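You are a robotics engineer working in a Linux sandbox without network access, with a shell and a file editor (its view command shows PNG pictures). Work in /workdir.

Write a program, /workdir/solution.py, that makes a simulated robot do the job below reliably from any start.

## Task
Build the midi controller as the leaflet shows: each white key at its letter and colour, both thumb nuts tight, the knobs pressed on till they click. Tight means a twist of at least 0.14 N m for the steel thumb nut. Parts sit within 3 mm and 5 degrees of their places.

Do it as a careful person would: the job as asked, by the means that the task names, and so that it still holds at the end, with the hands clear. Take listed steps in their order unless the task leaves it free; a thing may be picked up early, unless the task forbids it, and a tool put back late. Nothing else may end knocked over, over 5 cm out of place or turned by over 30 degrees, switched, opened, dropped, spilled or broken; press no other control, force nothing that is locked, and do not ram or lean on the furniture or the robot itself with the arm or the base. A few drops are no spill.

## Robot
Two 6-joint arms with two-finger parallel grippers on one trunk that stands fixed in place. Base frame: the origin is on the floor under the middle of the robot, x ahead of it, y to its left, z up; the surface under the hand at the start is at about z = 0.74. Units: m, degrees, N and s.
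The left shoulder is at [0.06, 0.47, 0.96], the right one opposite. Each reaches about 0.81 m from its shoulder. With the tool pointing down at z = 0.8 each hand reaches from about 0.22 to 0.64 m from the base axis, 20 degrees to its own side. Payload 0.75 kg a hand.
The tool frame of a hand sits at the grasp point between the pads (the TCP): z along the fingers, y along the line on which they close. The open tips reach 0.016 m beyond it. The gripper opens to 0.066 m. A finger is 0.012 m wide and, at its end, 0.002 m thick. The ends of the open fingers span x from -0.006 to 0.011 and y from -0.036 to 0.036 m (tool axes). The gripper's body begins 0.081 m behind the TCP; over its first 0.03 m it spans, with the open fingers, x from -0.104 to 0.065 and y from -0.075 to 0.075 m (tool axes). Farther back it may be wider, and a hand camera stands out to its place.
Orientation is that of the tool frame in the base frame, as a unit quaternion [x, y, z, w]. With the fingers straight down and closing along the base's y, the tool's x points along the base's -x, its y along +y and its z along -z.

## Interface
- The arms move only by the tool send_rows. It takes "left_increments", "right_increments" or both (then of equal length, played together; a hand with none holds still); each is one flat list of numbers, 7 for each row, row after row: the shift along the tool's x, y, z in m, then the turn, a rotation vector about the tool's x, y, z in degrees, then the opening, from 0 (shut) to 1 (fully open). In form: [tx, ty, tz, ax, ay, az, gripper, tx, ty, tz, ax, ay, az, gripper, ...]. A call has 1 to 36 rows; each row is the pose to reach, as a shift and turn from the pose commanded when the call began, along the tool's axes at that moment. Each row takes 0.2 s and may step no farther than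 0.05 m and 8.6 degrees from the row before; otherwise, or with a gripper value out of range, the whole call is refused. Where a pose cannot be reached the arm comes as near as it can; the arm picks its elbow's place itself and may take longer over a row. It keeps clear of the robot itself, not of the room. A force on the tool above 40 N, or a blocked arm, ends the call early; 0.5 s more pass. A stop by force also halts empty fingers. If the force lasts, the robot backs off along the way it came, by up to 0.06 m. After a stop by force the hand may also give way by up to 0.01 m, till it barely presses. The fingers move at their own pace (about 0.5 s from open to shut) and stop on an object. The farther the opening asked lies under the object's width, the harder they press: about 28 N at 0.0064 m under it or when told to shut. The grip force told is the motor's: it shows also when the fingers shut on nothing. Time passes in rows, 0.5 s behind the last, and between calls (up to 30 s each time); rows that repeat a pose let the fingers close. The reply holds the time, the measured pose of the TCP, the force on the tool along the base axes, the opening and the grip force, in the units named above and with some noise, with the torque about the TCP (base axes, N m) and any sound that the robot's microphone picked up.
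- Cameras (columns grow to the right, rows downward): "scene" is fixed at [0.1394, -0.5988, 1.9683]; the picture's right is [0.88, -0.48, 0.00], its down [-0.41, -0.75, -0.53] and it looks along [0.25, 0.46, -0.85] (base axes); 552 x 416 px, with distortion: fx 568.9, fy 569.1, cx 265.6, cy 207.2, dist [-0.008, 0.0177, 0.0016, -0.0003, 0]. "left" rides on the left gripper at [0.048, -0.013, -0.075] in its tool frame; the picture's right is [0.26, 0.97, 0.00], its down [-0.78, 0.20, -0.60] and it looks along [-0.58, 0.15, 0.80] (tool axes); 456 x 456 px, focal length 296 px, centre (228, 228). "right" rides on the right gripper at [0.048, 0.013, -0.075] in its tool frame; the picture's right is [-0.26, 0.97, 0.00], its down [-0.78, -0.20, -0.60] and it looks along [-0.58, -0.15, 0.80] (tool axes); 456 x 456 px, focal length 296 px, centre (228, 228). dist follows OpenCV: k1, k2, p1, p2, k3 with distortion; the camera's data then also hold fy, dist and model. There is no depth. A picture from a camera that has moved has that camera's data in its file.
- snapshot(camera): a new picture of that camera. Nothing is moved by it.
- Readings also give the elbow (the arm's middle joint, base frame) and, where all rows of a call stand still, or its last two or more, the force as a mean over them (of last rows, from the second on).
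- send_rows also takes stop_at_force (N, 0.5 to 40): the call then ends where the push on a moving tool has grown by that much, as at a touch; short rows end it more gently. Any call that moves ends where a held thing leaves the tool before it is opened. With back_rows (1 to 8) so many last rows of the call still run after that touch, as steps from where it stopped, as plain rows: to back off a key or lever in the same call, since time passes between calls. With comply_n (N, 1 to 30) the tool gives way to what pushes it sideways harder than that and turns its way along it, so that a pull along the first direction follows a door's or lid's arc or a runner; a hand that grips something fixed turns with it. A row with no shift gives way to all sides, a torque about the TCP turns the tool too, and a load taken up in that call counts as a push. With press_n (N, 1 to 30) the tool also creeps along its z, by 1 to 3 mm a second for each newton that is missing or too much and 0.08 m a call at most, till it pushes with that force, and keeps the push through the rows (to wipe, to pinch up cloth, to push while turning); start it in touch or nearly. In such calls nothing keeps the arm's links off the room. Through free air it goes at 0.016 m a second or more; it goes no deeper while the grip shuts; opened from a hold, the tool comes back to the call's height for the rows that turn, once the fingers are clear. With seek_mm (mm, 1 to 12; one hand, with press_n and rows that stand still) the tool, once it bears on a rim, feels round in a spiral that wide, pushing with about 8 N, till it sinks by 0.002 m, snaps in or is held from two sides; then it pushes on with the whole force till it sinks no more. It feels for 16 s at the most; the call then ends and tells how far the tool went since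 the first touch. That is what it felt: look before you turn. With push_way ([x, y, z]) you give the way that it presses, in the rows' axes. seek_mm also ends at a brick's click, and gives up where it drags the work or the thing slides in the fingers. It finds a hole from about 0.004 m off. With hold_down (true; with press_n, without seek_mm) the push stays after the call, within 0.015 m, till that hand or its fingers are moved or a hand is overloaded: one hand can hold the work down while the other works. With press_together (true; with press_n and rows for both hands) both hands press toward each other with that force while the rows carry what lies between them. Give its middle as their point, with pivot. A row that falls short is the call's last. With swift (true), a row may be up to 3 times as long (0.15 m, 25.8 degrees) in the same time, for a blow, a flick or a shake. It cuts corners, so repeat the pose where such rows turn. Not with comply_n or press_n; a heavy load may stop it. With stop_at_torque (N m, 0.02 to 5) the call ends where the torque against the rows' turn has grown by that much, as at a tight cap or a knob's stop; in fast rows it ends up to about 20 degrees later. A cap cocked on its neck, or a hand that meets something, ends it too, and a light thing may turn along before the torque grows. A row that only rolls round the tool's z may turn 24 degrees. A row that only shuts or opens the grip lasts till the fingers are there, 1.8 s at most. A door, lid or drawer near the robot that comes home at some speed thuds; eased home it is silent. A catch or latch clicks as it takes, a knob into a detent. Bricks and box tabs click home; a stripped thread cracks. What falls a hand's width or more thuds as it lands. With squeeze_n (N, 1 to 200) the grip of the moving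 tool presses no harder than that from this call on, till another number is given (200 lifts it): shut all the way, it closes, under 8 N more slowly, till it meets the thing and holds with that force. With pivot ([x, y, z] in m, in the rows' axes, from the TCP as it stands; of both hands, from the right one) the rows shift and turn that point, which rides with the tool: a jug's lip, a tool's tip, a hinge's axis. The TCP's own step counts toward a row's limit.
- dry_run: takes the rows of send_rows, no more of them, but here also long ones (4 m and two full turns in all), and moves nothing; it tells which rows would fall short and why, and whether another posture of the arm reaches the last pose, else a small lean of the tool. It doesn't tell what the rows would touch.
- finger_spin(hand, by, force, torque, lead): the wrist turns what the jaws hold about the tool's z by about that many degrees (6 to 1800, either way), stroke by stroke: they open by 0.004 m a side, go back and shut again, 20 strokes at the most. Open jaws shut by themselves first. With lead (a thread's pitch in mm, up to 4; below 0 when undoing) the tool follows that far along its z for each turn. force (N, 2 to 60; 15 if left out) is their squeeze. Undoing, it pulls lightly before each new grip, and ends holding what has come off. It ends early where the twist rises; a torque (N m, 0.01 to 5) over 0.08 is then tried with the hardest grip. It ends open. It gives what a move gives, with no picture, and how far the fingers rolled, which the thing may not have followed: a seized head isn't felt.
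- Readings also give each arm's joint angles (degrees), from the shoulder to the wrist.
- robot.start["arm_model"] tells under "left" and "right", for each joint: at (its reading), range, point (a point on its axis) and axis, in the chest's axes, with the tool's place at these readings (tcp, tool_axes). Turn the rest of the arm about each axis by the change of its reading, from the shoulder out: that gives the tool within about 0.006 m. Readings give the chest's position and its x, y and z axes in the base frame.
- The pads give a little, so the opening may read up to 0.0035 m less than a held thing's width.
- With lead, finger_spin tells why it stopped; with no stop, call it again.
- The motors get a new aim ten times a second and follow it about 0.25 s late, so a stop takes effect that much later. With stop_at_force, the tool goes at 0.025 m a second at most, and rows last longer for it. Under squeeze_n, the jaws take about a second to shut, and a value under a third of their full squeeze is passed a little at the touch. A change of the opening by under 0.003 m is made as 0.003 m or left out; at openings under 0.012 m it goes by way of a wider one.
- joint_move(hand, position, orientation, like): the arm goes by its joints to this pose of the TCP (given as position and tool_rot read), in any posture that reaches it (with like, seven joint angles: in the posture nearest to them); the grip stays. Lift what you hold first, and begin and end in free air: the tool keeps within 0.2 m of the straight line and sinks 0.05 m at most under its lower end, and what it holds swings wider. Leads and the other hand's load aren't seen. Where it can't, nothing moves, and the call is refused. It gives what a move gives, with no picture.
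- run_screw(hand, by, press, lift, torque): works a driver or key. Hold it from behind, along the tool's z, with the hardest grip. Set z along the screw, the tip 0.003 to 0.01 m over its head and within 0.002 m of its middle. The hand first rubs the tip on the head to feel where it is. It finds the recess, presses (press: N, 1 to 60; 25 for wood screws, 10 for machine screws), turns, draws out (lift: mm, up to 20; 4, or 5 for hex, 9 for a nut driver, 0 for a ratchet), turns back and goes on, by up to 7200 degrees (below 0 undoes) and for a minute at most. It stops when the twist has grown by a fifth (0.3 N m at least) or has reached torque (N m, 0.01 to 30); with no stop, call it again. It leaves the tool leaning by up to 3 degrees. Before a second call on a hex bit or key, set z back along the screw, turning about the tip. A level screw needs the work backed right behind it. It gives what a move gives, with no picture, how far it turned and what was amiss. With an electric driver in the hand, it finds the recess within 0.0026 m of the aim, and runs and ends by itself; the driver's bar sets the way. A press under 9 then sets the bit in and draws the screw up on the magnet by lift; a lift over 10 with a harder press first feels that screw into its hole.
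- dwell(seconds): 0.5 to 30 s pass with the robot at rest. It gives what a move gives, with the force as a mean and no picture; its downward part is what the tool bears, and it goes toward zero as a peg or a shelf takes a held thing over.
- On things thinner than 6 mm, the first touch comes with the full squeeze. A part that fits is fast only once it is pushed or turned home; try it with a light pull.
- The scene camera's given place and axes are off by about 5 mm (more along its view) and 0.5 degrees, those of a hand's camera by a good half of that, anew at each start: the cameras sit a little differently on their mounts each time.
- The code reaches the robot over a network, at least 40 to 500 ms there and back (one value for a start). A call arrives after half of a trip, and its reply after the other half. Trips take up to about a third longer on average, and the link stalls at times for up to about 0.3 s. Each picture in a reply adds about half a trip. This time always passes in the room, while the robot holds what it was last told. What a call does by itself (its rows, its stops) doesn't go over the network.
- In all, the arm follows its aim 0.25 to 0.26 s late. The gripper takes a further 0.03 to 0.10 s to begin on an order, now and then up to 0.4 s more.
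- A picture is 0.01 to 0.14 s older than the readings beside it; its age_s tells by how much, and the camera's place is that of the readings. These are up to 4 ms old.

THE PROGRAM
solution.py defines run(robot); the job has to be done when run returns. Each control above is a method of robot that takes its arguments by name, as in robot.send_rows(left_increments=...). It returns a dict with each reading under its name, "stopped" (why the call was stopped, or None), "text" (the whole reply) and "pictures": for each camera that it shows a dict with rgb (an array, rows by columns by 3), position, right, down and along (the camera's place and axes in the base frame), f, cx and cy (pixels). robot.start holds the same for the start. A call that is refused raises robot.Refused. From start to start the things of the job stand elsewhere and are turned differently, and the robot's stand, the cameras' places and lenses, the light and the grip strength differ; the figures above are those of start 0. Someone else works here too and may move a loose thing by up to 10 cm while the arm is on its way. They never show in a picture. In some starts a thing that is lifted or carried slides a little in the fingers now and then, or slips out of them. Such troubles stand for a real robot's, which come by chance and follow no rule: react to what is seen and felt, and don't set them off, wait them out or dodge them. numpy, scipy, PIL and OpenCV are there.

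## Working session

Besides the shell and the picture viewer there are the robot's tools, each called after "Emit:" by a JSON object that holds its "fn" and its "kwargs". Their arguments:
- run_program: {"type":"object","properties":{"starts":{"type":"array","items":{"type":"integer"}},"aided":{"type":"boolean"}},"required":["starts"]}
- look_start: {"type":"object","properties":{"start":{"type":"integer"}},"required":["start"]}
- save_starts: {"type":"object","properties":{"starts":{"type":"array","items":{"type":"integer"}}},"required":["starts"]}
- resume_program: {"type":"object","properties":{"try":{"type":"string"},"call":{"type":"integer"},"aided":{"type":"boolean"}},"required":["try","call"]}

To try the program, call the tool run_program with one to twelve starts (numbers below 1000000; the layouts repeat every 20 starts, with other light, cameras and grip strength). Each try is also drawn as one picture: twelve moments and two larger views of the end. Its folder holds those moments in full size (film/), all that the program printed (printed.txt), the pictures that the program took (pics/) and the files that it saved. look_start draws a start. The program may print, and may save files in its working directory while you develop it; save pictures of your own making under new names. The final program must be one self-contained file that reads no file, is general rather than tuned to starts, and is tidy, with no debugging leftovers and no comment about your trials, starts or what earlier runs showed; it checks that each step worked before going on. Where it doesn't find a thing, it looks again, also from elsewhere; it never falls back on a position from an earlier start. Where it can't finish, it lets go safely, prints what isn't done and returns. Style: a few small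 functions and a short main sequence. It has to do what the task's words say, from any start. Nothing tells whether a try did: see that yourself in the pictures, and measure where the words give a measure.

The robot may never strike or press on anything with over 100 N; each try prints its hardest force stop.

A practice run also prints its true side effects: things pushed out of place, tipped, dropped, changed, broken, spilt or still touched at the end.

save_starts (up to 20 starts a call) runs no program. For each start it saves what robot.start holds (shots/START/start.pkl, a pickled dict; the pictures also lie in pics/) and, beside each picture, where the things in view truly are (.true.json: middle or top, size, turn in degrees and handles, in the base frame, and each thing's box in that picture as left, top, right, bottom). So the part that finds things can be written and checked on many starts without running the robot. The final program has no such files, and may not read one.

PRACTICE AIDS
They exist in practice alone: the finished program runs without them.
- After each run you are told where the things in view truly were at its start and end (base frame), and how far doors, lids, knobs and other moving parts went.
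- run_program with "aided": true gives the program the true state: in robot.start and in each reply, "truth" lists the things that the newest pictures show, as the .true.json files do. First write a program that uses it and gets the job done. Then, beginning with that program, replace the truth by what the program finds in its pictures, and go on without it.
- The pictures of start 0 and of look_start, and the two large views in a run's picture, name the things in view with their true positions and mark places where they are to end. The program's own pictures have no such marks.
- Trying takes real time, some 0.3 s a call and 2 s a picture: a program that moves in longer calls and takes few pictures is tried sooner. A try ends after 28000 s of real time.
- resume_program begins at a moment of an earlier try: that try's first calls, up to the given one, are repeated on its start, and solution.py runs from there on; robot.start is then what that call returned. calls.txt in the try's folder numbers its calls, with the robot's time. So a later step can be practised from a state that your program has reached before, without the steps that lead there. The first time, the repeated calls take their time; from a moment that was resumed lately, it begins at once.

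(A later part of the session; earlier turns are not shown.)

```bash
cd /workdir; cat src/j_fasten.py src/k_job.py; cat dev/m5.py dev/mk.sh dev/mkr.sh; ls dev; ls runs | tail -20; cat dev/lib.py
```

```text
# ---------------------------------------------------------------- nuts and knobs

# The wrist's friction reads as 0.09 N m, so this reading means a twist well over the 0.14 N m that are asked for.
TIGHT = 0.26


def best_stroke(bench, nut):
    """The arm and the longest run of tool poses, in the nut's seat, that turn it clockwise."""
    seat, runs = bench.case @ nut.seat, []
    for arm, pitch, flip in itertools.product(bench.arms, range(0, 46, 5), (0, 1)):
        grip, run = Grip((pitch / 14, 0, 6), 20, pitch, flip).T, []
        for yaw in np.arange(360, -360, -7.5):
            tool = turn('z', yaw) @ grip
            q = arm.joints(seat @ tool)
            fine = arm.reaches(seat @ tool, 11) and abs(q[3]) < 60 and q[4] > 20 and abs(q[5]) < 160
            if run and abs(q[5] - arm.joints(seat @ run[-1])[5]) > 90:
                run = []
            run = run + [tool] if fine and bench.clear(hand_shape(31), seat @ tool, nut) else []
            runs.append((min(len(run), 25) - pitch / 7, arm, run[-25:]))
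    _, arm, run = max(runs, key=lambda run: run[0])
    if len(run) < 5:
        raise Stuck(f'the {nut.name} is out of reach')
    return arm, run


def turn_once(arm, stroke):
    """Grips the nut, turns it through the stroke or till it resists, and goes back. Returns the last twist in N m and two views."""
    arm.glide(stroke[0])
    arm.set_grip(0)
    log('  turn', round(arm.opening, 1), end=' ')  # DEV
    for k in range(1, len(stroke), 3):
        arm.follow([arm.joints(tool) for tool in stroke[k:k + 3]])
        twist = arm.reply[arm.side + '_moment'][2]
        log(twist, end=' ')  # DEV
        if twist > TIGHT:
            break
    log(round(arm.opening, 1), gap(stroke[min(k + 2, len(stroke) - 1)] @ PADS, arm.tool() @ PADS)[:3])  # DEV
    arm.set_grip(31)
    return twist, views_along(arm, stroke[k::-1])


def views_along(arm, tools):
    """Pictures from where the hand is and from the last of these poses."""
    first = arm.look()
    arm.follow([arm.joints(tool) for tool in tools], rest=2)
    return [first, arm.look()]


def standing(bench, views, part):
    """Sees where a nut or knob stands. Returns its height over its seat."""
    see_case(bench, views, part)
    seat = bench.case @ part.seat
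    starts = [seat @ shift(z=z) for z in (0, 3, 6)] + [part.T]
    found = max((fit(views, part.shape, T, seat, (1.5, 1.5, 8, 0.5, 0.5, 9), bench.others(part), (5, 3, 2)) for T in starts), key=lambda found: found.share)
    log('  stands', round(found.share, 2), gap(seat, found.T)[:3])  # DEV
    if found.share < 0.35:
        raise Mishap(f'the {part.name} is not to be seen in its place')
    part.T = pose(seat[:3, :3], found.T[:3, 3])
    return gap(seat, found.T)[2]


def tighten(bench, nut):
    """Turns the nut down till it has resisted two strokes in a row."""
    arm, stroke = best_stroke(bench, nut)
    log('STROKE', arm.side, len(stroke), stroke[0][:3, 2], 't', arm.reply['clock'])  # DEV
    over = [shift(z=25) @ bench.case @ nut.seat @ tool for tool in stroke[:14]]
    arm.grip = 45
    bench.use(arm).travel(over[-1])
    twists, height = [0], standing(bench, views_along(arm, over[::-1]), nut)
    arm.grip = 31
    arm.follow(arm.line(shift(z=-height) @ nut.T @ stroke[0], 8))
    while not nut.fast and len(twists) * len(stroke) < 600:
        twist, views = turn_once(arm, [shift(z=-height) @ nut.T @ tool for tool in stroke])
        twists.append(twist)
        height = standing(bench, views, nut)
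        nut.fast = height < 2 and min(twists[-2:]) > TIGHT
    shot(views[-1], [bench.others(nut)[0], (nut.shape, nut.T)], 'tight ' + nut.name)  # DEV
    arm.rise(40)
    print(f'{nut.name}: twist {max(twists):.2f} N m')


def press(bench, knob):
    """Grips the knob where it stands and presses harder and harder till it clicks."""
    seat = bench.case @ knob.seat
    options = holds(bench, knob, seat)
    arm, grip = min(options, key=lambda hold: options[hold] + 4 * hold[1].T[2, 2])
    tool = inv(seat) @ stance(bench, arm, knob, grip.T, grip.width, seat)[1] @ grip.T
    arm.grip = FULL_OPENING
    bench.use(arm).travel(vantage(seat @ tool))
    height = standing(bench, [arm.look()], knob)
    close_on(arm, shift(z=2 - height) @ knob.T @ tool, grip.width)
    goal = arm.tool()
    for force in np.arange(1, 12, 1.5):
        arm.push(goal, force)
        log('  press', force, (arm.tool() @ PADS - goal @ PADS)[:3, 3], arm.force, arm.q - arm.joints(goal))  # DEV
        home = any(sound in arm.reply['text'] for sound in ('snap', 'click')) or norm(arm.force) > 29
        if home or arm.tool()[2, 3] < goal[2, 3] - 8:
            break
    arm.push(arm.tool(), 0)
    let_go(arm)
    view = arm.look()
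    knob.fast = standing(bench, [view], knob) < 4 and home
    shot(view, [bench.others(knob)[0], (knob.shape, knob.T)], 'pressed ' + knob.name)  # DEV


# ---------------------------------------------------------------- the job


def recover(bench, part):
    """After a mishap: frees the hands and finds the part again, unless it is still held or in its seat."""
    for arm in bench.arms:
        if arm.held and arm.empty():
            arm.held.T, arm.held = arm.tool() @ arm.in_hand, None
        if not arm.held and arm.grip == 0 and arm.opening > 3:
            arm.set_grip(arm.opening + 9)
        if not arm.parked:
            arm.rise(30)
    if not any(arm.held for arm in bench.arms):
        locate_case(bench, bench.nearest_arm(bench.case[:3, 3]))
        if not part.seated:
            bench.find(part)


def carry(bench, part, move):
    arm, grip, goal = move
    log('MOVE', part.name, arm.side, np.array(grip.tips), grip.pitch, grip.flip, goal if isinstance(goal, str) else (goal[:3, 3], round(heading(goal))), 't', arm.reply['clock'])  # DEV
    fetch(bench, bench.use(arm), part, grip)
    if not isinstance(goal, str):
        set_down(bench, arm, goal)
    elif goal == 'seat':
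        install(bench, arm)
    else:
        hand_over(bench, arm)


def next_move(bench, part):
    """Plans the part's next move, with a fresh look at the table if it has to be put down there."""
    move = plan_move(bench, part)
    if move is None or not isinstance(move[2], str):
        target = bench.case[:3, 3] - (150, 0, 0) if move is None else move[2][:3, 3]
        bench.map(look_down(bench.nearest_arm(target) if move is None else bench.use(move[0]), target))
        move = plan_move(bench, part)
    if move is None:
        raise Stuck(f'there is no way to bring the {part.name} to its place')
    return move


def put_away(bench, arm):
    """Stands the held part on the nearest free spot, or passes it to the other hand if it is not held by its top."""
    held = Grip((0, 0, 0), arm.width, 0, 0)
    held.T = inv(arm.in_hand)
    move = stopover(bench, arm.held, [{(arm, held): 0}], lambda at: norm(at - arm.tool()[:3, 3]) / 100)
    if move is None and arm.held.round:
        move = lay_down(bench, arm.held, {(arm, held): 0})
    if move is None:
        hand_over(bench, bench.use(arm))
    else:
        set_down(bench, bench.use(arm), move[2])


def advance(bench, part):
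    """One move on the part's way from where it is to being fast in its seat."""
    holder = next((arm for arm in bench.arms if arm.held), None)
    if holder:
        put_away(bench, holder)
    elif part.seated:
        (tighten if part.kind == 'nut' else press)(bench, part)
    elif part.T is None:
        bench.find(part)
    else:
        carry(bench, part, next_move(bench, part))


def persist(bench, part, action, done):
    """Repeats an action on the part till it is done, getting over mishaps."""
    upset = False
    for _ in range(20):
        if done() and not upset:
            return
        try:
            due, upset = recover if upset else action, False
            due(bench, part)
        except Mishap as mishap:
            print(f'{part.name}: {mishap}')
            log('MISHAP', mishap)  # DEV
            upset = True
    raise Stuck(f'the {part.name} would not go in')


def clear_away(bench, part, case):
    if any(arm.held for arm in bench.arms):
        return advance(bench, part)
    move = plan_aside(bench, part, case)
    if move is None:
        raise Stuck(f'there is no room for the {part.name}')
    carry(bench, part, move)


def pull(bench, target):
    """Draws the case by its front bar to target."""
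    def cost(arm, pitch, tool):
        return abs(pitch) / 30 + strain(stretch(arm.side, inv(arm.base) @ bench.case @ tool)) + abs(arm.joints(bench.case @ tool)[5]) / 200
    grips = [(arm, pitch, BAR @ Grip((0, 0, 0), 12.5, pitch, flip).T) for arm in bench.arms for pitch in range(-30, 31, 6) for flip in (0, 1)]
    arm, _, tool = min(grips, key=lambda grip: cost(*grip))
    bench.use(arm).travel(vantage(bench.case @ tool))
    if not see_case(bench, [arm.look()]):
        raise Mishap('the case is not where it was')
    aim = bench.case @ tool
    close_on(arm, aim, 12.5)
    for _ in range(10):
        miss = (target @ tool - arm.tool())[:2, 3]
        if norm(miss) < 3:
            break
        aim = shift(*miss * min(0.8, 11 / norm(miss))) @ aim
        arm.glide(aim)
        log('  pull', gap(target @ tool, arm.tool()), arm.force)  # DEV
    arm.glide(arm.tool())
    bench.case = arm.tool() @ inv(tool)
    let_go(arm)
    locate_case(bench, arm)
    log('  drawn', gap(bench.home, bench.case))  # DEV


def draw_case(bench):
    """Draws the case a little toward the robot, so that the hands reach its back, after clearing the way."""
    def in_way(part):
        return any(arm.held for arm in bench.arms) or part.T is not None and CASE.touches(part.shape, inv(target) @ part.T, 16)
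    far = np.mean([(inv(arm.base) @ bench.home)[0, 3] for arm in bench.arms]) - 480
    target = bench.home @ shift(-np.clip(far, 0, 36))
    if far > 8:
        for part in bench.parts:
            if in_way(part):
                persist(bench, part, functools.partial(clear_away, case=target), lambda: not in_way(part))
        persist(bench, bench.parts[0], lambda *_: pull(bench, target), lambda: gap(target, bench.case)[0] < 8)
def run(robot):
    b=dev_bench(robot);st=which(robot);log('start',st)
    for p in b.parts:
        if p.round and 'STATES' in globals() and not p.seated: p.fast=False
    try:
        if b.home is None:
            b.survey();checkpoint(b,'survey')
            draw_case(b);checkpoint(b,'drawn')
        for p in b.parts[globals().get('FIRST',0):]:
            if not (p.seated and p.fast):
                persist(b,p,advance,lambda:p.seated);checkpoint(b,p.name)
            if not p.fast:
                persist(b,p,advance,lambda:p.fast);checkpoint(b,p.name+' fast')
    except Exception as e:
        import traceback;print(traceback.format_exc()[-500:]);log(traceback.format_exc())
    checkpoint(b,'end')
    print(sum(p.seated and p.fast for p in b.parts),'of 19',b.robot.n)
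    if not any(a.held for a in b.arms):
        for a in b.arms: a.park()
#!/bin/bash
# usage: mk.sh main.py  -> solution.py from src/*.py (without the z_ main) plus main
cd /workdir; cat src/[a-y]_*.py dev/devtools.py "$1" > solution.py; python3 -m py_compile solution.py
#!/bin/bash
# usage: mkr.sh main.py run:checkpoint ... ; prints the calls to resume from
cd /workdir; m=$1; shift; python3 - "$@" <<'P' > /tmp/state.py
import sys,glob,pickle,zlib,base64
S=[]
for a in sys.argv[1:]:
    r,t=a.split(':');d=glob.glob('/workdir/runs/'+r)[0];S.append(pickle.load(open(f'{d}/ck_{t}.pkl','rb')));print(d.split('/')[-1],S[-1]['n'],file=sys.stderr)
print('STATES=pickle.loads(zlib.decompress(base64.b64decode(%r)))'%base64.b64encode(zlib.compress(pickle.dumps(S))))
P
cat src/[a-y]_*.py dev/devtools.py /tmp/state.py "$m" > solution.py; python3 -m py_compile solution.py
a1.py
a2.py
a3.py
a4.py
a5.py
a6.py
b1.pkl
b1.py
b2.py
b3.py
b4.py
b5.py
b6.py
b7.py
b8.py
b9.py
base.py
bench0.pkl
bench1.pkl
bench13.pkl
bench14.pkl
bench15.pkl
bench18.pkl
bench2.pkl
bench4.pkl
bench6.pkl
bench8.pkl
c1.py
c2.py
c3.py
c4.py
c5.py
c6.py
c7.py
c8.py
cal.pkl
casem.py
d1.py
d2.py
d3.py
d4.py
d5.py
d6.py
devtools.py
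ds.py
e1.py
e2.py
e3.py
e4.py
e5.py
e6.py
ed.py
exp.py
fake.py
jm.py
k1.py
k2.py
k3.py
k4.py
k5.py
kin.py
lg.sh
lib.py
m1.py
m2.py
m3.py
m4.py
m5.py
m6.py
mk.sh
mkr.sh
mont.py
p1.py
plot.py
py
q1.py
q2.py
res.py
sh.py
state.py
state1.py
state2.py
t1.py
t10.py
t2.py
t3.py
t4.py
t5.py
t6.py
t7.py
t8.py
t9.py
truth.pkl
x1.py
x2.py
x3.py
x4.py
x5.py
x6.py
x7.py
x8.py
x9.py
024_start1
024_start11
024_start2
024_start3
024_start5
024_start7
025_start3
026_start3
027_start20
027_start21
027_start22
027_start23
027_start24
027_start25
027_start26
027_start27
027_start28
027_start33
027_start35
027_start38
import glob,pickle,sys,os,time
for _f in sorted(glob.glob('/workdir/src/*.py')):
    if os.path.basename(_f)<os.environ.get('UPTO','z'): exec(compile(open(_f).read(),_f,'exec'))
from ds import load,tile,gam
np.set_printoptions(suppress=True,precision=2,linewidth=170)
def given(p): return pose(Rotation.from_matrix(np.array([p['right'],p['down'],p['along']]).T).as_matrix(),np.array(p['position'])*1000)
def nominal_mount(side):
    s={'left':-1,'right':1}[side]
    return shift(48.2,12.75*s,-74.6)@turn('z',-90+14.85*s)@turn('x',36.68)@turn('z',180)
def draw(view,items,sc=2,others=(),mask=False):
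    im=cv2.resize(gam(view.rgb.astype(np.uint8)),None,fx=sc,fy=sc,interpolation=cv2.INTER_CUBIC)
    if mask:
        m=cv2.resize(view.covered.astype(np.uint8),None,fx=sc,fy=sc); cv2.drawContours(im,cv2.findContours(m,cv2.RETR_LIST,cv2.CHAIN_APPROX_NONE)[0],-1,(255,0,255),1)
    for k,(shape,T) in enumerate(items):
        rows=view.edges(shape,T,others)
        if not len(rows): continue
        uv,n,_=view.project(rows,T)
        for p in (uv+0.5)*sc-0.5: cv2.circle(im,tuple((p*16).round().astype(int)),12,[(0,255,255),(255,255,0),(255,0,255),(0,255,0)][k%4],-1,cv2.LINE_AA,4)
    return im
def bundle(make,P,free,obs,iters=3,prior=3.0,bloom=True,verbose=True,reaches=(4,2)):
    """obs: list of dict(view,T,others,spread[,prior]); refines geometry P[free] with per-view poses eliminated."""
    P=dict(P);P0=dict(P)
    for it in range(iters):
        S=make(P);Sd=[]
        for k in free:
            Q=dict(P);Q[k]+=1e-3;Sd.append(make(Q))
        n=len(free)+1;H=np.zeros((n,n));g=np.zeros(n);E=[];sh=[]
        for o in obs:
            v=o['view'];sp=o.get('spread',[10,10,10,3,3,3]);f=fit(v,S,o['T'],o.get('prior',o['T']),sp,o.get('others',()),reaches=reaches);o['T']=f.T;o['fit']=f
            if not f.count: continue
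            eye=apply(inv(f.T),v.camera[:3,3]);allr=S.outline(eye)
            rows,found,normal,w=f.found
            idx=np.array([np.argmin(norm(allr[:,:6]-r[:6])) for r in rows])
            uv,nn,m=v.project(allr[idx],f.T);e=((found-uv)*normal).sum(1);J=np.einsum('ni,nij->nj',normal,m)
            G=np.zeros((len(e),n))
            for j,sd in enumerate(Sd):
                a=sd.outline(eye)
                if len(a)==len(allr): G[:,j]=((v.project(a[idx],f.T)[0]-uv)*normal).sum(1)/1e-3
            if bloom:
                c=v.colours(np.stack([found+1.5*normal,found-1.5*normal],1)).mean(2);G[:,-1]=(c[:,1]-c[:,0])/(c.sum(1)+20)*2
            A=np.linalg.inv(J.T@(J*w[:,None])+np.diag(1/np.array(sp,float)**2));B=J.T@(G*w[:,None])
            H+=G.T@(G*w[:,None])-B.T@A@B;g+=G.T@(w*e)-B.T@A@(J.T@(w*e)-gap(o.get('prior',f.T),f.T)/np.array(sp,float)**2);E.append(np.sqrt((w*e*e).sum()/w.sum()));sh.append(f.share)
        H+=np.eye(n)/prior**2;g[:-1]-=np.array([P[k]-P0[k] for k in free])/prior**2
        d=np.linalg.solve(H,g)
        for k,x in zip(free,d): P[k]+=x
    sd=np.sqrt(np.diag(np.linalg.inv(H)))
    if verbose: print('rms',np.mean(E).round(3),'share',np.mean(sh).round(3),'bloom',d[-1].round(2),' '.join(f'{k}={P[k]:.2f}'+(f'({s:.1f})' if s>0.1 else '') for k,s in zip(free,sd)))
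    return P
_L={}
def dsview(st,i,margin=4):
    if 'cal' not in _L: _L['cal']=pickle.load(open('/workdir/dev/cal.pkl','rb'))
    if st not in _L: _L[st]=load(st)
    c=_L['cal'][st,i];e=_L[st][i]
    v=View(e['pic']['rgb'],c['cam'],finger_mask(c['mount'],e['read'][e['side']+'_gripper_width']*1000,margin));v.cal=c;v.truth=e['truth'];return v
def plan_view(v,T,xr,yr,res,grid=10):
    """picture of plane z=0 of T; x to the right, y up"""
    X,Y=np.meshgrid(np.arange(xr[0],xr[1],res),np.arange(yr[1],yr[0],-res))
    uv=pixel(apply(inv(v.camera)@T,np.dstack([X,Y,0*X]))).astype(np.float32)
    im=gam(np.clip(cv2.remap(v.rgb,uv,None,cv2.INTER_CUBIC),0,255))
    for x in np.arange(np.ceil(xr[0]/grid)*grid,xr[1],grid):
        u=int((x-xr[0])/res);im[-5:,u]=(0,255,255);cv2.putText(im,'%d'%x,(u-8,im.shape[0]-7),0,0.3,(0,255,255))
    for y in np.arange(np.ceil(yr[0]/grid)*grid,yr[1],grid):
        u=min(int((yr[1]-y)/res),len(im)-1);im[u,:5]=(0,255,255);cv2.putText(im,'%d'%y,(6,u+3),0,0.3,(0,255,255))
    return im
class _A: pass
def unpack(d):
    if d['rgb'].ndim<3: d=d|dict(rgb=cv2.imdecode(d['rgb'],1))
    v=View(d['rgb'],d['camera'],np.unpackbits(d['covered'])[:456*456].reshape(456,456)>0);v.q=d['q'];v.tool=d['tool'];v.arm=_A();v.arm.mat_colour=d['mat'];v.arm.side=d['side'];v.arm.mount=d['mount'];return v
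PAL=dict(mat=(90,120,90),grey=(20,20,20),wood=(200,170,110),cheek=(130,70,40),felt=(230,0,0),blue=(60,110,220),orange=(255,140,0),green=(0,220,0),white=(255,255,255))
def planpic(m):
    im=np.full(m['mat'].shape+(3,),(70,0,70),np.uint8)
    for k,c in PAL.items(): im[m[k]]=c
    return np.ascontiguousarray(im[::-1,::-1])
def log(*a,**k): pass
def shot(*a): pass
def save(*a): pass
def trace(*a): pass
class FR:
    def __init__(s): s.start=pickle.load(open('/workdir/shots/0/start.pkl','rb'))
def bench_from(run,tag):
    D=pickle.load(open(glob.glob(f'/workdir/runs/{run}')[0]+f'/ck_{tag}.pkl','rb'));b=Bench(FR())
    for k in('case','home','ground','bare'): setattr(b,k,D[k])
    for p,d in zip(b.parts,D['parts']): vars(p).update(d)
    for a,d in zip(b.arms,D['arms']): vars(a).update(d);a.held=None if d['held'] is None else b.parts[d['held']]
    b.part={p.name:p for p in b.parts};return b
def pic_view(b,run,name,opening=66):
    import json
    f=glob.glob(f'/workdir/runs/{run}')[0]+'/pics/'+name;j=json.load(open(f+'.json'));a=b.arms['right' in name]
    q=inverse(a.side,pose(at=-a.camera_bias)@camera_pose(j)@inv(a.nominal_mount))
    v=View(cv2.imread(f+'.png')[...,::-1],a.tool(q)@a.mount,finger_mask(a.mount,opening,6));v.q,v.tool,v.arm=q,a.tool(q),a;return v
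def rectify(v,T,z,x0,x1,y0,y1,s=6):
    X,Y=np.meshgrid(np.arange(x0,x1,1/s),np.arange(y1,y0,-1/s));uv=pixel(apply(inv(v.camera)@T,np.dstack([X,Y,X*0+z]))).astype(np.float32)
    im=cv2.remap(v.rgb,uv,None,cv2.INTER_CUBIC);return (255*(np.clip(im,0,255)/255)**0.6).astype(np.uint8)
def ld(run,i):
    d=pickle.load(open(glob.glob(f'/workdir/runs/{run}')[0]+'/v%03d.pkl'%i,'rb'));v=unpack(d);v.arm.in_hand=d['in_hand'];v.arm.opening=d['opening'];return d,v
```

```bash
cd /workdir; cat dev/devtools.py dev/ed.py dev/lg.sh dev/sh.py dev/p1.py dev/c4.py dev/k4.py; ls runs/027_start22 | head -50; ls runs/027_start22 | wc -l; du -sh runs; df -h /workdir | tail -1
```

```text
import pickle,time,base64,zlib
np.set_printoptions(suppress=True,precision=2,linewidth=170)
def pack(v): return dict(rgb=v.rgb.astype(np.uint8),camera=v.camera,covered=np.packbits(v.covered),q=v.q,tool=v.tool,side=v.arm.side,mat=v.arm.mat_colour,mount=v.arm.mount)
def save(name,x): pickle.dump(x,open(name+'.pkl','wb'))
SHOTS=[]
def shot(view,items,tag=''):
    im=cv2.resize((255*(view.rgb/255)**0.7).astype(np.uint8),None,fx=1.5,fy=1.5,interpolation=cv2.INTER_CUBIC)
    for k,(shape,T) in enumerate(items):
        rows=view.edges(shape,T,[o for o in items if o[0] is not shape])
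        if len(rows):
            for p in (view.project(rows,T)[0]+0.5)*1.5-0.5: cv2.circle(im,tuple((p*16).round().astype(int)),10,[(0,255,255),(255,255,0),(255,0,255),(0,255,0)][k%4],-1,cv2.LINE_AA,4)
    cv2.putText(im,tag,(5,20),0,0.6,(255,255,0),2);SHOTS.append(tag);save('v%03d'%len(SHOTS),pack(view)|dict(rgb=cv2.imencode('.png',view.rgb.astype(np.uint8))[1],items=[T for _,T in items],tag=tag,opening=view.arm.opening,in_hand=view.arm.in_hand,truth=view.arm.robot.truth));log('  shot',len(SHOTS),tag);cv2.imwrite('s%03d.jpg'%len(SHOTS),im[...,::-1],[1,88])
LOGF=open('log.txt','w') if __name__!='__main__' else None
def log(*a,**k): print(*a,file=LOGF,flush=True,**k)

class Counted:
    """Counts calls; keeps truth."""
    def __init__(s,robot,n=0,start=None): s.robot,s.n,s.start,s.Refused,s.truth,s.last,s.clock=robot,n,start or robot.start,robot.Refused,None,None,0
    def __getattr__(s,name):
        def f(**k):
            s.n+=1;r=getattr(s.robot,name)(**k);s.last=name;s.clock=r.get('clock')
            extra=[l for l in r['text'].split('\n') if not l.startswith(('left_','right_','clock','chest')) and name!='snapshot' and 'joints allow' not in l and 'stops so far' not in l]
            if extra: log('  SAID',s.n,extra)
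            if name=='snapshot': s.truth=r.get('truth')
            return r
        return f
ARMKEYS='camera_bias base mount zero margin mat_colour grip gripped in_hand width parked commanded planned synced q opening force'.split()
def checkpoint(b,tag):
    d=dict(n=b.robot.n,case=b.case,home=b.home,ground=b.ground,bare=b.bare,parts=[{k:v for k,v in vars(p).items() if k in('T','seated','fast')} for p in b.parts],
           arms=[{k:getattr(a,k) for k in ARMKEYS}|dict(held=a.held and b.parts.index(a.held),reply={k:v for k,v in a.reply.items() if k not in('pictures','truth','arm_model')}) for a in b.arms])
    save('ck_'+tag.replace(' ','_').replace('#','s'),d);save('trace',TRACE);log('CHECKPOINT',tag,b.robot.n,'cpu',round(time.process_time()))
def dev_bench(robot):
    if 'STATES' not in globals() or robot.start['clock']<1: return Bench(Counted(robot))
    STATE=min(STATES,key=lambda S:abs(max(a['reply']['clock'] for a in S['arms'])-robot.start['clock'])+sum(norm(np.array(max((a['reply'] for a in S['arms']),key=lambda r:r['clock'])[s+'_joint angles'])-robot.start[s+'_joint angles']) for s in SIGN))
    st=dict(robot.start);st['pictures']={s:dict(right=[1,0,0],down=[0,1,0],along=[0,0,1],position=[0,0,0]) for s in SIGN};st['stopped']=None
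    b=Bench(Counted(robot,STATE['n'],st))
    for k in('case','home','ground','bare'): setattr(b,k,STATE[k])
    for p,d in zip(b.parts,STATE['parts']): vars(p).update(d)
    for a,d in zip(b.arms,STATE['arms']): vars(a).update(d);a.held=None if d['held'] is None else b.parts[d['held']]
    return b
TRACE=[]
def trace(a,kind,q):
    r=a.reply;s=a.side
    TRACE.append(dict(kind=kind,side=s,n=getattr(a.robot,'n',0),call=getattr(a.robot,'last',None),t=getattr(a.robot,'clock',0),q=q,aim=inverse(s,a.commanded) if hasattr(a,'commanded') else q,planned=getattr(a,'planned',q),F=a.force,M=r[s+'_moment'],w=a.opening,g=r[s+'_gripper_force']))
def said(a): return [l for l in a.reply['text'].split('\n') if not l.startswith(('left_','right_','clock','chest'))]
SIG={(0.3344, 0.1139, 0.9953): 0, (0.3335, 0.1171, 1.0508): 1, (0.2883, 0.015, 1.0469): 2, (0.2776, 0.0818, 1.0841): 3, (0.342, 0.0878, 1.0338): 4, (0.3756, 0.1818, 1.0033): 5, (0.3418, 0.0884, 1.0255): 6, (0.35, 0.0401, 0.9662): 7, (0.3459, 0.0703, 1.0095): 8, (0.3408, 0.0925, 1.0078): 9, (0.3715, 0.1916, 1.0103): 10, (0.3274, 0.1335, 1.0185): 11, (0.3791, 0.1758, 0.9992): 12, (0.2857, 0.042, 1.0352): 13, (0.3362, 0.1101, 1.0368): 14, (0.3455, 0.0722, 1.023): 15, (0.28, 0.0715, 1.0535): 16, (0.3472, 0.0633, 0.9918): 17, (0.3449, 0.0767, 1.0289): 18, (0.3511, 0.0257, 0.9658): 19}
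def which(robot): return SIG[min(SIG,key=lambda s:norm(np.array(s)-robot.start["left_position"]))]
def sub(f,a,b):
    f='/workdir/src/'+[x for x in __import__('os').listdir('/workdir/src') if x.startswith(f+'_')][0] if len(f)==1 else f
    s=open(f).read(); assert s.count(a)==1,(f,s.count(a),a); open(f,'w').write(s.replace(a,b))
def between(f,a,z,b):
    f='/workdir/src/'+[x for x in __import__('os').listdir('/workdir/src') if x.startswith(f+'_')][0]
    s=open(f).read(); i=s.index(a); j=s.index(z,i+1) if z else len(s); open(f,'w').write(s[:i]+b+s[j:])
#!/bin/bash
# lg.sh run from to
sed -n "/$2/,/$3/p" /workdir/runs/$1/log.txt | sed -E 's/array//g; s/np.float64//g; s/ +/ /g; s/\[ /[/g' | cut -c1-${5:-140} | head -${4:-60}
import sys,glob,cv2,numpy as np
# sh.py run [indices] [scale]
d=glob.glob(f'/workdir/runs/{sys.argv[1]}*')[0];fs=sorted(glob.glob(d+'/s[0-9]*.jpg'))
if len(sys.argv)>2 and sys.argv[2]!='-': fs=[d+'/s%03d.jpg'%i for i in eval(sys.argv[2])]
n=len(fs);c=1 if n==1 else 2 if n<=4 else 3 if n<=9 else 4;sz=min(684,1500//c)
ims=[cv2.resize(cv2.imread(f),(sz,sz),interpolation=cv2.INTER_AREA) for f in fs]
while len(ims)%c: ims.append(np.zeros_like(ims[0]))
cv2.imwrite('/workdir/v/a.png',np.vstack([np.hstack(ims[i:i+c]) for i in range(0,len(ims),c)]))
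from c4 import *
def log(*a): pass
class FR:
    def __init__(s):
        s.start=pickle.load(open('/workdir/shots/0/start.pkl','rb'))
def bench_for(st):
    f=f'/workdir/dev/bench{st}.pkl';b=Bench(FR());d=pickle.load(open(f'/workdir/runs/009_start{st}/survey.pkl','rb'))
    for a,e in zip(b.arms,d['err']): a.base,a.mount,a.zero=a.corrections(e)
    if not os.path.exists(f):
        V,b.case,toT=survey_data(st);b.ground=ground_plan(V);plan=b.map(V)
        for p in sorted(b.parts,key=lambda p:-np.ptp(p.corners,axis=0)[0]): b.spot(p,V,plan)
        pickle.dump((b.case,b.ground,b.bare,[p.T for p in b.parts]),open(f,'wb'))
    b.case,b.ground,b.bare,Ts=pickle.load(open(f,'rb'));b.home=b.case
    for p,T in zip(b.parts,Ts): p.T=T
    return b
import lib;lib.log=log
def vacate(b,p):
    m=heights([(p.shape,p.T)],8)>0
    if p.kind in('rail','strip'):
        m&=heights([(Bl,b.home)],1)==0
    b.bare|=m&(b.ground>0)
Bl=Shape()
for y in(-75,75): Bl.block(rect(-178,-138,y-4,y+4),0,9)
for y in(-183,-297): Bl.block(rect(-93,-57,y-4,y+4),0,9)
def desc(m): return f"{m[0].side[0].upper()}{m[1].tips[0]:.0f}/{m[1].pitch}{'f' if m[1].flip else ''}"+({'seat':'','hand':'>HAND'}[m[2]] if isinstance(m[2],str) else '>(%d,%d)'%tuple(m[2][:2,3]))
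if __name__=='__main__':
  for st in eval(sys.argv[1]):
    b=bench_for(st);t0=time.time();s='';n=0
    x=np.mean([(inv(a.base)@b.case)[0,3] for a in b.arms]);pull=np.clip(x-480,0,36);target=b.case@shift(-pull)
    if pull>8:
      for p in b.parts:
        if p.T is not None and CASE.touches(p.shape,inv(target)@p.T,16):
            m=plan_aside(b,p,target);s+=f' aside {p.name[:3]}:'+(desc(m) if m else 'NONE')
            if m: vacate(b,p);p.T=m[2]
      b.case=target
    for p in b.parts:
        u=f' [{p.name[:3]}'+(' t%d'%np.degrees(np.arccos(p.T[2,2])) if p.T is not None and p.T[2,2]<0.9 else '');plain=len(u)<6
        for k in range(4):
            if p.T is None: u+=' lost';plain=0;break
            p.T=levelled(p,p.T)
            try: m=plan_move(b,p)
            except Stuck: u+=' UNREACH';plain=0;break
            if m is None: u+=' NONE';plain=0;break
            u+=' '+desc(m);vacate(b,p);n+=1
            if isinstance(m[2],str):
                if m[2]=='seat': break
                T,tool,w=meeting(b,m[0],p,m[1].T,m[1].width);g=Grip((0,0,0),w,0,0);g.T=tool;t=b.partner(m[0]);plain=0
                m=stopover(b,p,[{(t,g):0}],lambda at:norm(at-T[:3,3])/100)
                if m is None: u+=' NOSPOT';break
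                u+='>(%d,%d)'%tuple(m[2][:2,3])
            p.T=m[2]
        p.seated=True
        if not plain or k>1 or p.kind=="rail" or p.round or p.round and u[5:7]==' t' or len(sys.argv)>2: s+=u+']'
        if p.kind=='nut':
            try: a,r=best_stroke(b,p);s+=f' <{a.side[0]}{len(r)}/{np.degrees(np.arccos(-r[0][2,2])):.0f}>'
            except Stuck: s+=' <NOSTROKE>'
    print(st,round(x),f'{time.time()-t0:.0f}s',n,s,flush=True)
from lib import *
import json
STAND={0:(0,0),10:(0,0),12:(0,0),1:(-50,0),11:(-50,0),14:(-50,0),2:(-100,-150),4:(0,-50),6:(0,-50),5:(-100,0),9:(-100,-50),16:(-100,-50),15:(-100,-100),17:(-100,-100),19:(-100,-100)}
def truth(st):
    d={}
    for f in glob.glob(f'/workdir/shots/{st%20}/pics/*.true.json'):
        for t in json.load(open(f))['things']: d[t['name'],tuple(t['centre'])]=t
    return list(d.values())
def survey_data(st,run='009'):
    d=pickle.load(open(f'/workdir/runs/{run}_start{st}/survey.pkl','rb'))
    dx,dy=STAND.get(st%20,(-50,-100))
    V=[unpack(v) for v in d['views']]
    for side in SIGN:
        W=[v for v in V if v.arm.side==side];m=np.nanmedian([mat_colour(v,d['case']) for v in W if v.shows(apply(d['case'],[(54,0,19.4)]))[0]],0)
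        for v in W: v.arm.mat_colour=m/m.mean()*v.arm.mat_colour.mean()
    return V,d['case'],shift(575+dx,40+dy,749)@inv(d['case'])
if __name__=='__main__':
  ims=[]
  for st in eval(sys.argv[1]):
    V,case,toT=survey_data(st);t0=time.time()
    plan=floor_plan(V,MAT_Z+10);ground=ground_plan(V);mat=ground==TABLE_Z
    P=kit();others=[(CASE,case)];TT=truth(st);im=planpic(plan);s=''
    for p in sorted(P,key=lambda p:-np.ptp(p.corners,axis=0)[0]):
        f=search(p,V,plan,others,ground)
        if f.T is None: s+=f' [{p.name} none]';continue
        p.T=f.T;others.append((p.shape,f.T));c=apply(toT@f.T,p.middle)
        t=min(TT,key=lambda t:norm(np.array(t['centre'])*1000-c));e=norm(np.array(t['centre'])*1000-c);tilt=np.degrees(np.arccos(f.T[2,2]))
        same=t['name'].replace('low ','')==p.name.lower() or p.kind in ('black','nut','rail') and p.kind in t['name']
        s+=f' {p.name[:2] if p.kind!="strip" else "st"}{f.score*100:.0f}'+(f'/t{tilt:.0f}' if tilt>4 else '')+('' if e<4 and same and abs(tilt-t.get('tilt',0))<5 else f'<{c[0]:.0f},{c[1]:.0f},{c[2]:.0f}>' if e>12 else f'!({e:.0f},{t.get("tilt")},{t["name"]})')
    print(st,f'{time.time()-t0:.0f}s',s)
    h=heights(others)>0;cv2.drawContours(im,cv2.findContours(h[::-1,::-1].astype(np.uint8),cv2.RETR_LIST,1)[0],-1,(255,0,255),1);cv2.drawContours(im,cv2.findContours(mat[::-1,::-1].astype(np.uint8),cv2.RETR_LIST,1)[0],-1,(0,255,255),1);ims.append(im)
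  tile(ims,2,out=sys.argv[2])
from lib import *
def backdrop(view,points):
    eye=view.camera[:3,3];return eye+(points-eye)*(eye[2]-TABLE_Z)/(eye[2]-points[:,2:])
def stats(part,T,views,others):
    t=tints_at(views,apply(T,part.inside),others)
    if not len(t): return 0,0,0
    m=colour_masks(t)
    h=np.vstack([tints_at([v],backdrop(v,apply(T,part.halo)),[*others,(part.shape,T)]) for v in views])
    return m['grey' if part.kind=='white' else part.colour].mean(),1-m['bare'].mean(),colour_masks(h)['bare'].mean() if len(h) else -1
if __name__=='__main__':
  R={}
  for d in sorted(glob.glob('/workdir/runs/027*')):
    run=os.path.basename(d)
    if '33' in run: continue
    b=bench_from(run,'survey');V=[unpack(v) for v in pickle.load(open(d+'/survey0.pkl','rb'))['views']]
    for p in b.parts:
        if p.T is None: print(run,p.name,'none');continue
        o=b.others(p);vs=best_views(V,apply(p.T,p.inside),o,3);f=fit(vs,p.shape,p.T,p.T,(3,3,3,5,3,3),o,(3,2))
        R.setdefault(p.kind,[]).append((*stats(p,f.T,vs,o),f.share))
        if p.kind in('white','black'):
            for n,X in (('flip',turn('z',180)),('side',turn('x',90))):
                M=pose(at=p.middle);U=p.T@M@X@inv(M);f=refine(p,vs,U,o);R.setdefault(p.kind+n,[]).append((*stats(p,f.T,vs,o),f.share))
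  for k in R: print(k,len(R[k]),*[n+str(np.percentile(np.array(R[k])[:,j],(0,5,50,95,100))) for j,n in enumerate(('in','nb','halo','share'))])
calls.txt
ck_C_key.pkl
ck_D_key.pkl
ck_contact_strip.pkl
ck_drawn.pkl
ck_end.pkl
ck_survey.pkl
film
film.png
log.txt
pics
printed.txt
s001.jpg
s002.jpg
s003.jpg
s004.jpg
s005.jpg
s006.jpg
s007.jpg
s008.jpg
s009.jpg
s010.jpg
s011.jpg
s012.jpg
s013.jpg
s014.jpg
s015.jpg
s016.jpg
s017.jpg
s018.jpg
s019.jpg
s020.jpg
s021.jpg
s022.jpg
s023.jpg
s024.jpg
s025.jpg
s026.jpg
s027.jpg
solution.py
survey0.pkl
survey25.pkl
trace.pkl
v001.pkl
v002.pkl
v003.pkl
v004.pkl
v005.pkl
v006.pkl
v007.pkl
70
2.6G	runs
/dev/vda        252G  4.1G   78G   6% /
```

```bash
cd /workdir; for s in 20 21 22 23 24 25 26 27 28 33 35 38; do echo "== $s"; tail -n 6 runs/027_start$s/printed.txt | cut -c1-200; done
```

```text
== 20
                       ~~~~~~~~~^^^^^^^^^^^^^
  File "solution.py", line 1673, in next_move
    raise Stuck(f'there is no way to bring the {part.name} to its place')
<run_path>.Stuck: there is no way to bring the C# key to its place

9 of 19 615
== 21
                       ~~~~~~~~~^^^^^^^^^^^^^
  File "solution.py", line 1673, in next_move
    raise Stuck(f'there is no way to bring the {part.name} to its place')
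<run_path>.Stuck: there is no way to bring the C key to its place

1 of 19 255
== 22
    ~~~~~~~^^^^^^^^^^^^^^^^^^^^^^^^^^^^^
  File "solution.py", line 1716, in persist
    raise Stuck(f'the {part.name} would not go in')
<run_path>.Stuck: the E key would not go in

3 of 19 436
== 23
    ~~~~~~~^^^^^^^^^^^^^^^^^^^^^^^^^^^^^
  File "solution.py", line 1716, in persist
    raise Stuck(f'the {part.name} would not go in')
<run_path>.Stuck: the A# key would not go in

13 of 19 755
== 24
    ~~~~~~~^^^^^^^^^^^^^^^^^^^^^^^^^^^^^
  File "solution.py", line 1716, in persist
    raise Stuck(f'the {part.name} would not go in')
<run_path>.Stuck: the C# key would not go in

9 of 19 773
== 25
    ~~~~~~~^^^^^^^^^^^^^^^^^^^^^^^^^^^^^
  File "solution.py", line 1716, in persist
    raise Stuck(f'the {part.name} would not go in')
<run_path>.Stuck: the F# key would not go in

11 of 19 692
== 26
    ~~~~~~~^^^^^^^^^^^^^^^^^^^^^^^^^^^^^
  File "solution.py", line 1716, in persist
    raise Stuck(f'the {part.name} would not go in')
<run_path>.Stuck: the C# key would not go in

9 of 19 681
== 27
C# key: the C# key does not go down
left thumb nut: twist 0.39 N m
right thumb nut: twist 0.40 N m
19 of 19 1581
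== 28
    ~~~~~~~^^^^^^^^^^^^^^^^^^^^^^^^^^^^^
  File "solution.py", line 1716, in persist
    raise Stuck(f'the {part.name} would not go in')
<run_path>.Stuck: the C# key would not go in

9 of 19 1874
== 33
                  ~~~~~~~~~~~^^^^^
  File "solution.py", line 1016, in first_sight
    raise Stuck('the case is not to be seen')
<run_path>.Stuck: the case is not to be seen

0 of 19 17
== 35
    ~~~~~~~^^^^^^^^^^^^^^^^^^^^^^^^^^^^^
  File "solution.py", line 1716, in persist
    raise Stuck(f'the {part.name} would not go in')
<run_path>.Stuck: the G key would not go in

5 of 19 468
== 38
                       ~~~~~~~~~^^^^^^^^^^^^^
  File "solution.py", line 1673, in next_move
    raise Stuck(f'there is no way to bring the {part.name} to its place')
<run_path>.Stuck: there is no way to bring the contact strip to its place

0 of 19 178
```

```bash
cd /workdir; for s in 20 21 38; do echo "== $s"; grep -v Traceback runs/027_start$s/log.txt | grep -v '^  File\|^    ' | tail -n 22 | sed -E 's/array//g; s/np.float64//g; s/ +/ /g; s/\[ /[/g' | cut -c1-150; done
```

```text
== 20
 case 0.81 332 (([-0.36, -0.21, 0.2 , 0.13, 0.03, -0.03]), (-0.3))
 miss [0.52 0.65 4.12 0.55 0.42 1.97]
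 shot 56 hover high C key
settle 2 [0.29 0.55 0.3 0.31 0.07 0.25]
 sink [0.52 1.25 -0.89 0.53 0.86 -1.08] [-2.2 5.1 2. ]
 sink [-0.03 0.77 -1.73 -0.03 0.57 -1.74] [-6.1 10.8 1. ]
 held 0.97 82 [0.76 -0.1 0.05 -0.08 1.8 0. ] w 21.1
 end [0.32 0.46 0.13 0.32 0.54 -0.91] drop 11.99982601443753
 shot 57 end high C key
 case 0.84 546 (([-0.11, -0.49, 0.32, 0.08, 0. , 0.58]), (0.0))
 seated True 0.97 126 [-0.15 -0.15 0.86 -0.15 -0.44 1.07]
 shot 58 in high C key
CHECKPOINT high C key 587 cpu 104
MOVE C# key right [-3. 0. 17.5] 18 1 (([388., -68., 749.]), -45) t 895.8
 part C# key 0.22 0.88 100 [-0.07 0.73 -0.13 -1.35 -0.29 -0.07]
 shot 59 fetch C# key
MISHAP the C# key is not where it was
 case 0.88 1672 (([-0.19, -0.08, 0.47, 0.16, -0.34, 0.06]), (0.5))
spot C# key 0.82 (([616.46, -309.93, 743.04]), ([-0.17, 0.31, 0.94]))
<run_path>.Stuck: there is no way to bring the C# key to its place

CHECKPOINT end 615 cpu 111
== 21
 miss [-0.31 -0.08 22.7 -0.33 0.2 21.13]
 shot 10 hover C key
settle 2 [-0.01 -0.29 0.26 -0.04 -0.03 0.23]
 held 0.64 66 [0.01 -0.05 -0.51 0.04 1.09 -0.02] w 21.4
 case 0.45 160 (([-0.11, -0.12, -0.08, -0.08, -0.01, -0.03]), (-0.5))
 miss [0.69 -0.02 0.12 0.68 0.06 -0.17]
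 shot 11 hover C key
 sink [0.19 0.86 -0.69 0.2 0.8 -0.71] [1.2 -1.5 2.3]
 sink [-0. 1. -0.58 0. 0.93 -0.6 ] [0.5 -1.2 3.2]
 held 0.67 68 [0. 0.01 -0.44 0.01 1. -0.02] w 21.4
 end [0.42 0.92 -1.35 0.44 0.76 -1.23] drop 12.999969591032709
 shot 12 end C key
 case 0.69 453 (([-0.38, 2.92, 0.58, -0.02, 0.07, 0.2 ]), (0.0))
 seated False 0.92 101 [-0.05 -0.1 2.27 0.19 -1.63 7.02]
 shot 13 in C key
 case 0.71 552 (([0.24, 0.01, -0. , 0.03, -0.05, 0.02]), (0.0))
 seated False 0.97 166 [-0.44 0.15 0.26 -0.06 -1.59 6.8 ]
 shot 14 in C key
 lies [(0.97), (0.97)] [-0.13 -2.19 5.33 -2.69 3.83 1.69]
<run_path>.Stuck: there is no way to bring the C key to its place

CHECKPOINT end 255 cpu 85
== 38
 case 0.93 225 (([-0.08, -0.04, -0.01, 0.02, -0.05, 0.03]), (0.3))
 miss [-0.35 -1.18 0.49 -0.63 -1.15 0.47]
 shot 5 hover contact strip
settle 2 [0.15 -0.48 0.02 -0.28 -0.44 0. ]
 sink [0.73 -0.58 -0.5 0.75 -0.64 -0.25] [0.3 0.5 2.4]
 sink [-0.32 -1.02 -1.5 -0.37 -1.01 -1.59] [-6.5 -6.1 1.1]
 sink [-0.08 -0.71 -0.83 -0.35 -0.66 -1.12] [-6.8 -6.6 1.6]
 sink [-0.67 -0.41 -0.29 -0.46 -0.41 -0.59] [-7.1 -6. 1.4]
 sink [-1.16 0.51 0.47 -1.37 0.53 0.01] [-5.7 -6.7 2. ]
 held 0.62 132 [-0.72 -0.11 0.61 -0.04 -0.23 -0.08] w 18.9
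 end [-1.51 1.29 -0.08 -1.56 1.3 -0.72] drop 4.999996903463444
 shot 6 end contact strip
 case 0.82 386 (([0.18, -0.07, -0.31, -0.12, 0. , -0.05]), (-0.0))
 seated False 0.62 159 [-0.42 -2.75 0.34 -0.44 -2.86 -1.89]
 shot 7 in contact strip
 case 0.91 503 (([0.1 , -0.14, 0.07, 0.05, -0.03, 0.04]), (0.1))
 seated False 0.39 144 [0.2 -0.2 1.52 0.2 -0.02 2.55]
 shot 8 in contact strip
 lies [(0.68), (0.68)] [0.41 -3.92 1.36 -10.8 -0.11 -0.16]
<run_path>.Stuck: there is no way to bring the contact strip to its place

CHECKPOINT end 178 cpu 79
```

```bash
cd /workdir; for s in 20 21 22 23 24 25 26 27 28 35; do echo "== $s"; grep -n 'MISHAP' runs/027_start$s/log.txt | cut -c1-100 | head -5; done; sed -n 1,3p runs/027_start27/printed.txt; grep CHECKPOINT runs/027_start27/log.txt | tr '\n' ';'; tail -3 runs/027_start27/calls.txt | cut -c1-200
```

```text
== 20
305:MISHAP the high C key is not where it was
344:MISHAP the C# key is not where it was
== 21
77:MISHAP stopped in row 4 (right hand): the held thing left the tool; the commanded pose is now the
== 22
129:MISHAP stopped (right hand): the held thing left the tool; the commanded pose is now the measure
153:MISHAP the fingers missed
166:MISHAP the fingers missed
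172:MISHAP the fingers missed
178:MISHAP the fingers missed
== 23
421:MISHAP the A# key is not where it was
427:MISHAP the A# key is not where it was
433:MISHAP the A# key is not where it was
439:MISHAP the A# key is not where it was
445:MISHAP the A# key is not where it was
== 24
339:MISHAP the C# key is not where it was
345:MISHAP the C# key is not where it was
357:MISHAP the C# key is not where it was put
365:MISHAP the fingers missed
371:MISHAP the C# key is not where it was
== 25
353:MISHAP the F# key is not where it was
359:MISHAP the F# key is not where it was
365:MISHAP the F# key is not where it was
371:MISHAP the F# key is not where it was
377:MISHAP the F# key is not where it was
== 26
326:MISHAP the C# key is not where it was
332:MISHAP the C# key is not where it was
338:MISHAP the C# key is not where it was
344:MISHAP the C# key is not where it was
350:MISHAP the C# key is not where it was
== 27
398:MISHAP the C# key does not go down
== 28
366:MISHAP the C# key is not where it was
444:MISHAP the C# key does not go down
515:MISHAP the C# key does not go down
585:MISHAP the C# key does not go down
654:MISHAP the C# key does not go down
== 35
184:MISHAP stopped in row 6 (right hand): the held thing left the tool; the commanded pose is now th
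197:MISHAP the fingers missed
203:MISHAP the fingers missed
209:MISHAP the fingers missed
215:MISHAP the fingers missed
C# key: the C# key does not go down
left thumb nut: twist 0.39 N m
right thumb nut: twist 0.40 N m
CHECKPOINT survey 103 cpu 64;CHECKPOINT drawn 129 cpu 64;CHECKPOINT contact strip 161 cpu 66;CHECKPOINT C key 205 cpu 69;CHECKPOINT D key 242 cpu 72;CHECKPOINT E key 289 cpu 74;CHECKPOINT F key 378 cpu 82;CHECKPOINT G key 410 cpu 83;CHECKPOINT A key 473 cpu 90;CHECKPOINT B key 525 cpu 99;CHECKPOINT high C key 581 cpu 111;CHECKPOINT C# key 714 cpu 114;CHECKPOINT D# key 761 cpu 115;CHECKPOINT F# key 787 cpu 116;CHECKPOINT G# key 809 cpu 117;CHECKPOINT A# key 844 cpu 118;CHECKPOINT control rail 898 cpu 120;CHECKPOINT left thumb nut 943 cpu 121;CHECKPOINT left thumb nut fast 1228 cpu 137;CHECKPOINT right thumb nut 1254 cpu 138;CHECKPOINT right thumb nut fast 1474 cpu 144;CHECKPOINT orange knob 1507 cpu 145;CHECKPOINT orange knob fast 1529 cpu 145;CHECKPOINT green knob 1565 cpu 146;CHECKPOINT green knob fast 1581 cpu 147;CHECKPOINT end 1581 cpu 147;1583 2093.1 s send_rows
1584 2096.8 s send_rows
1585 2098.6 s send_rows
```

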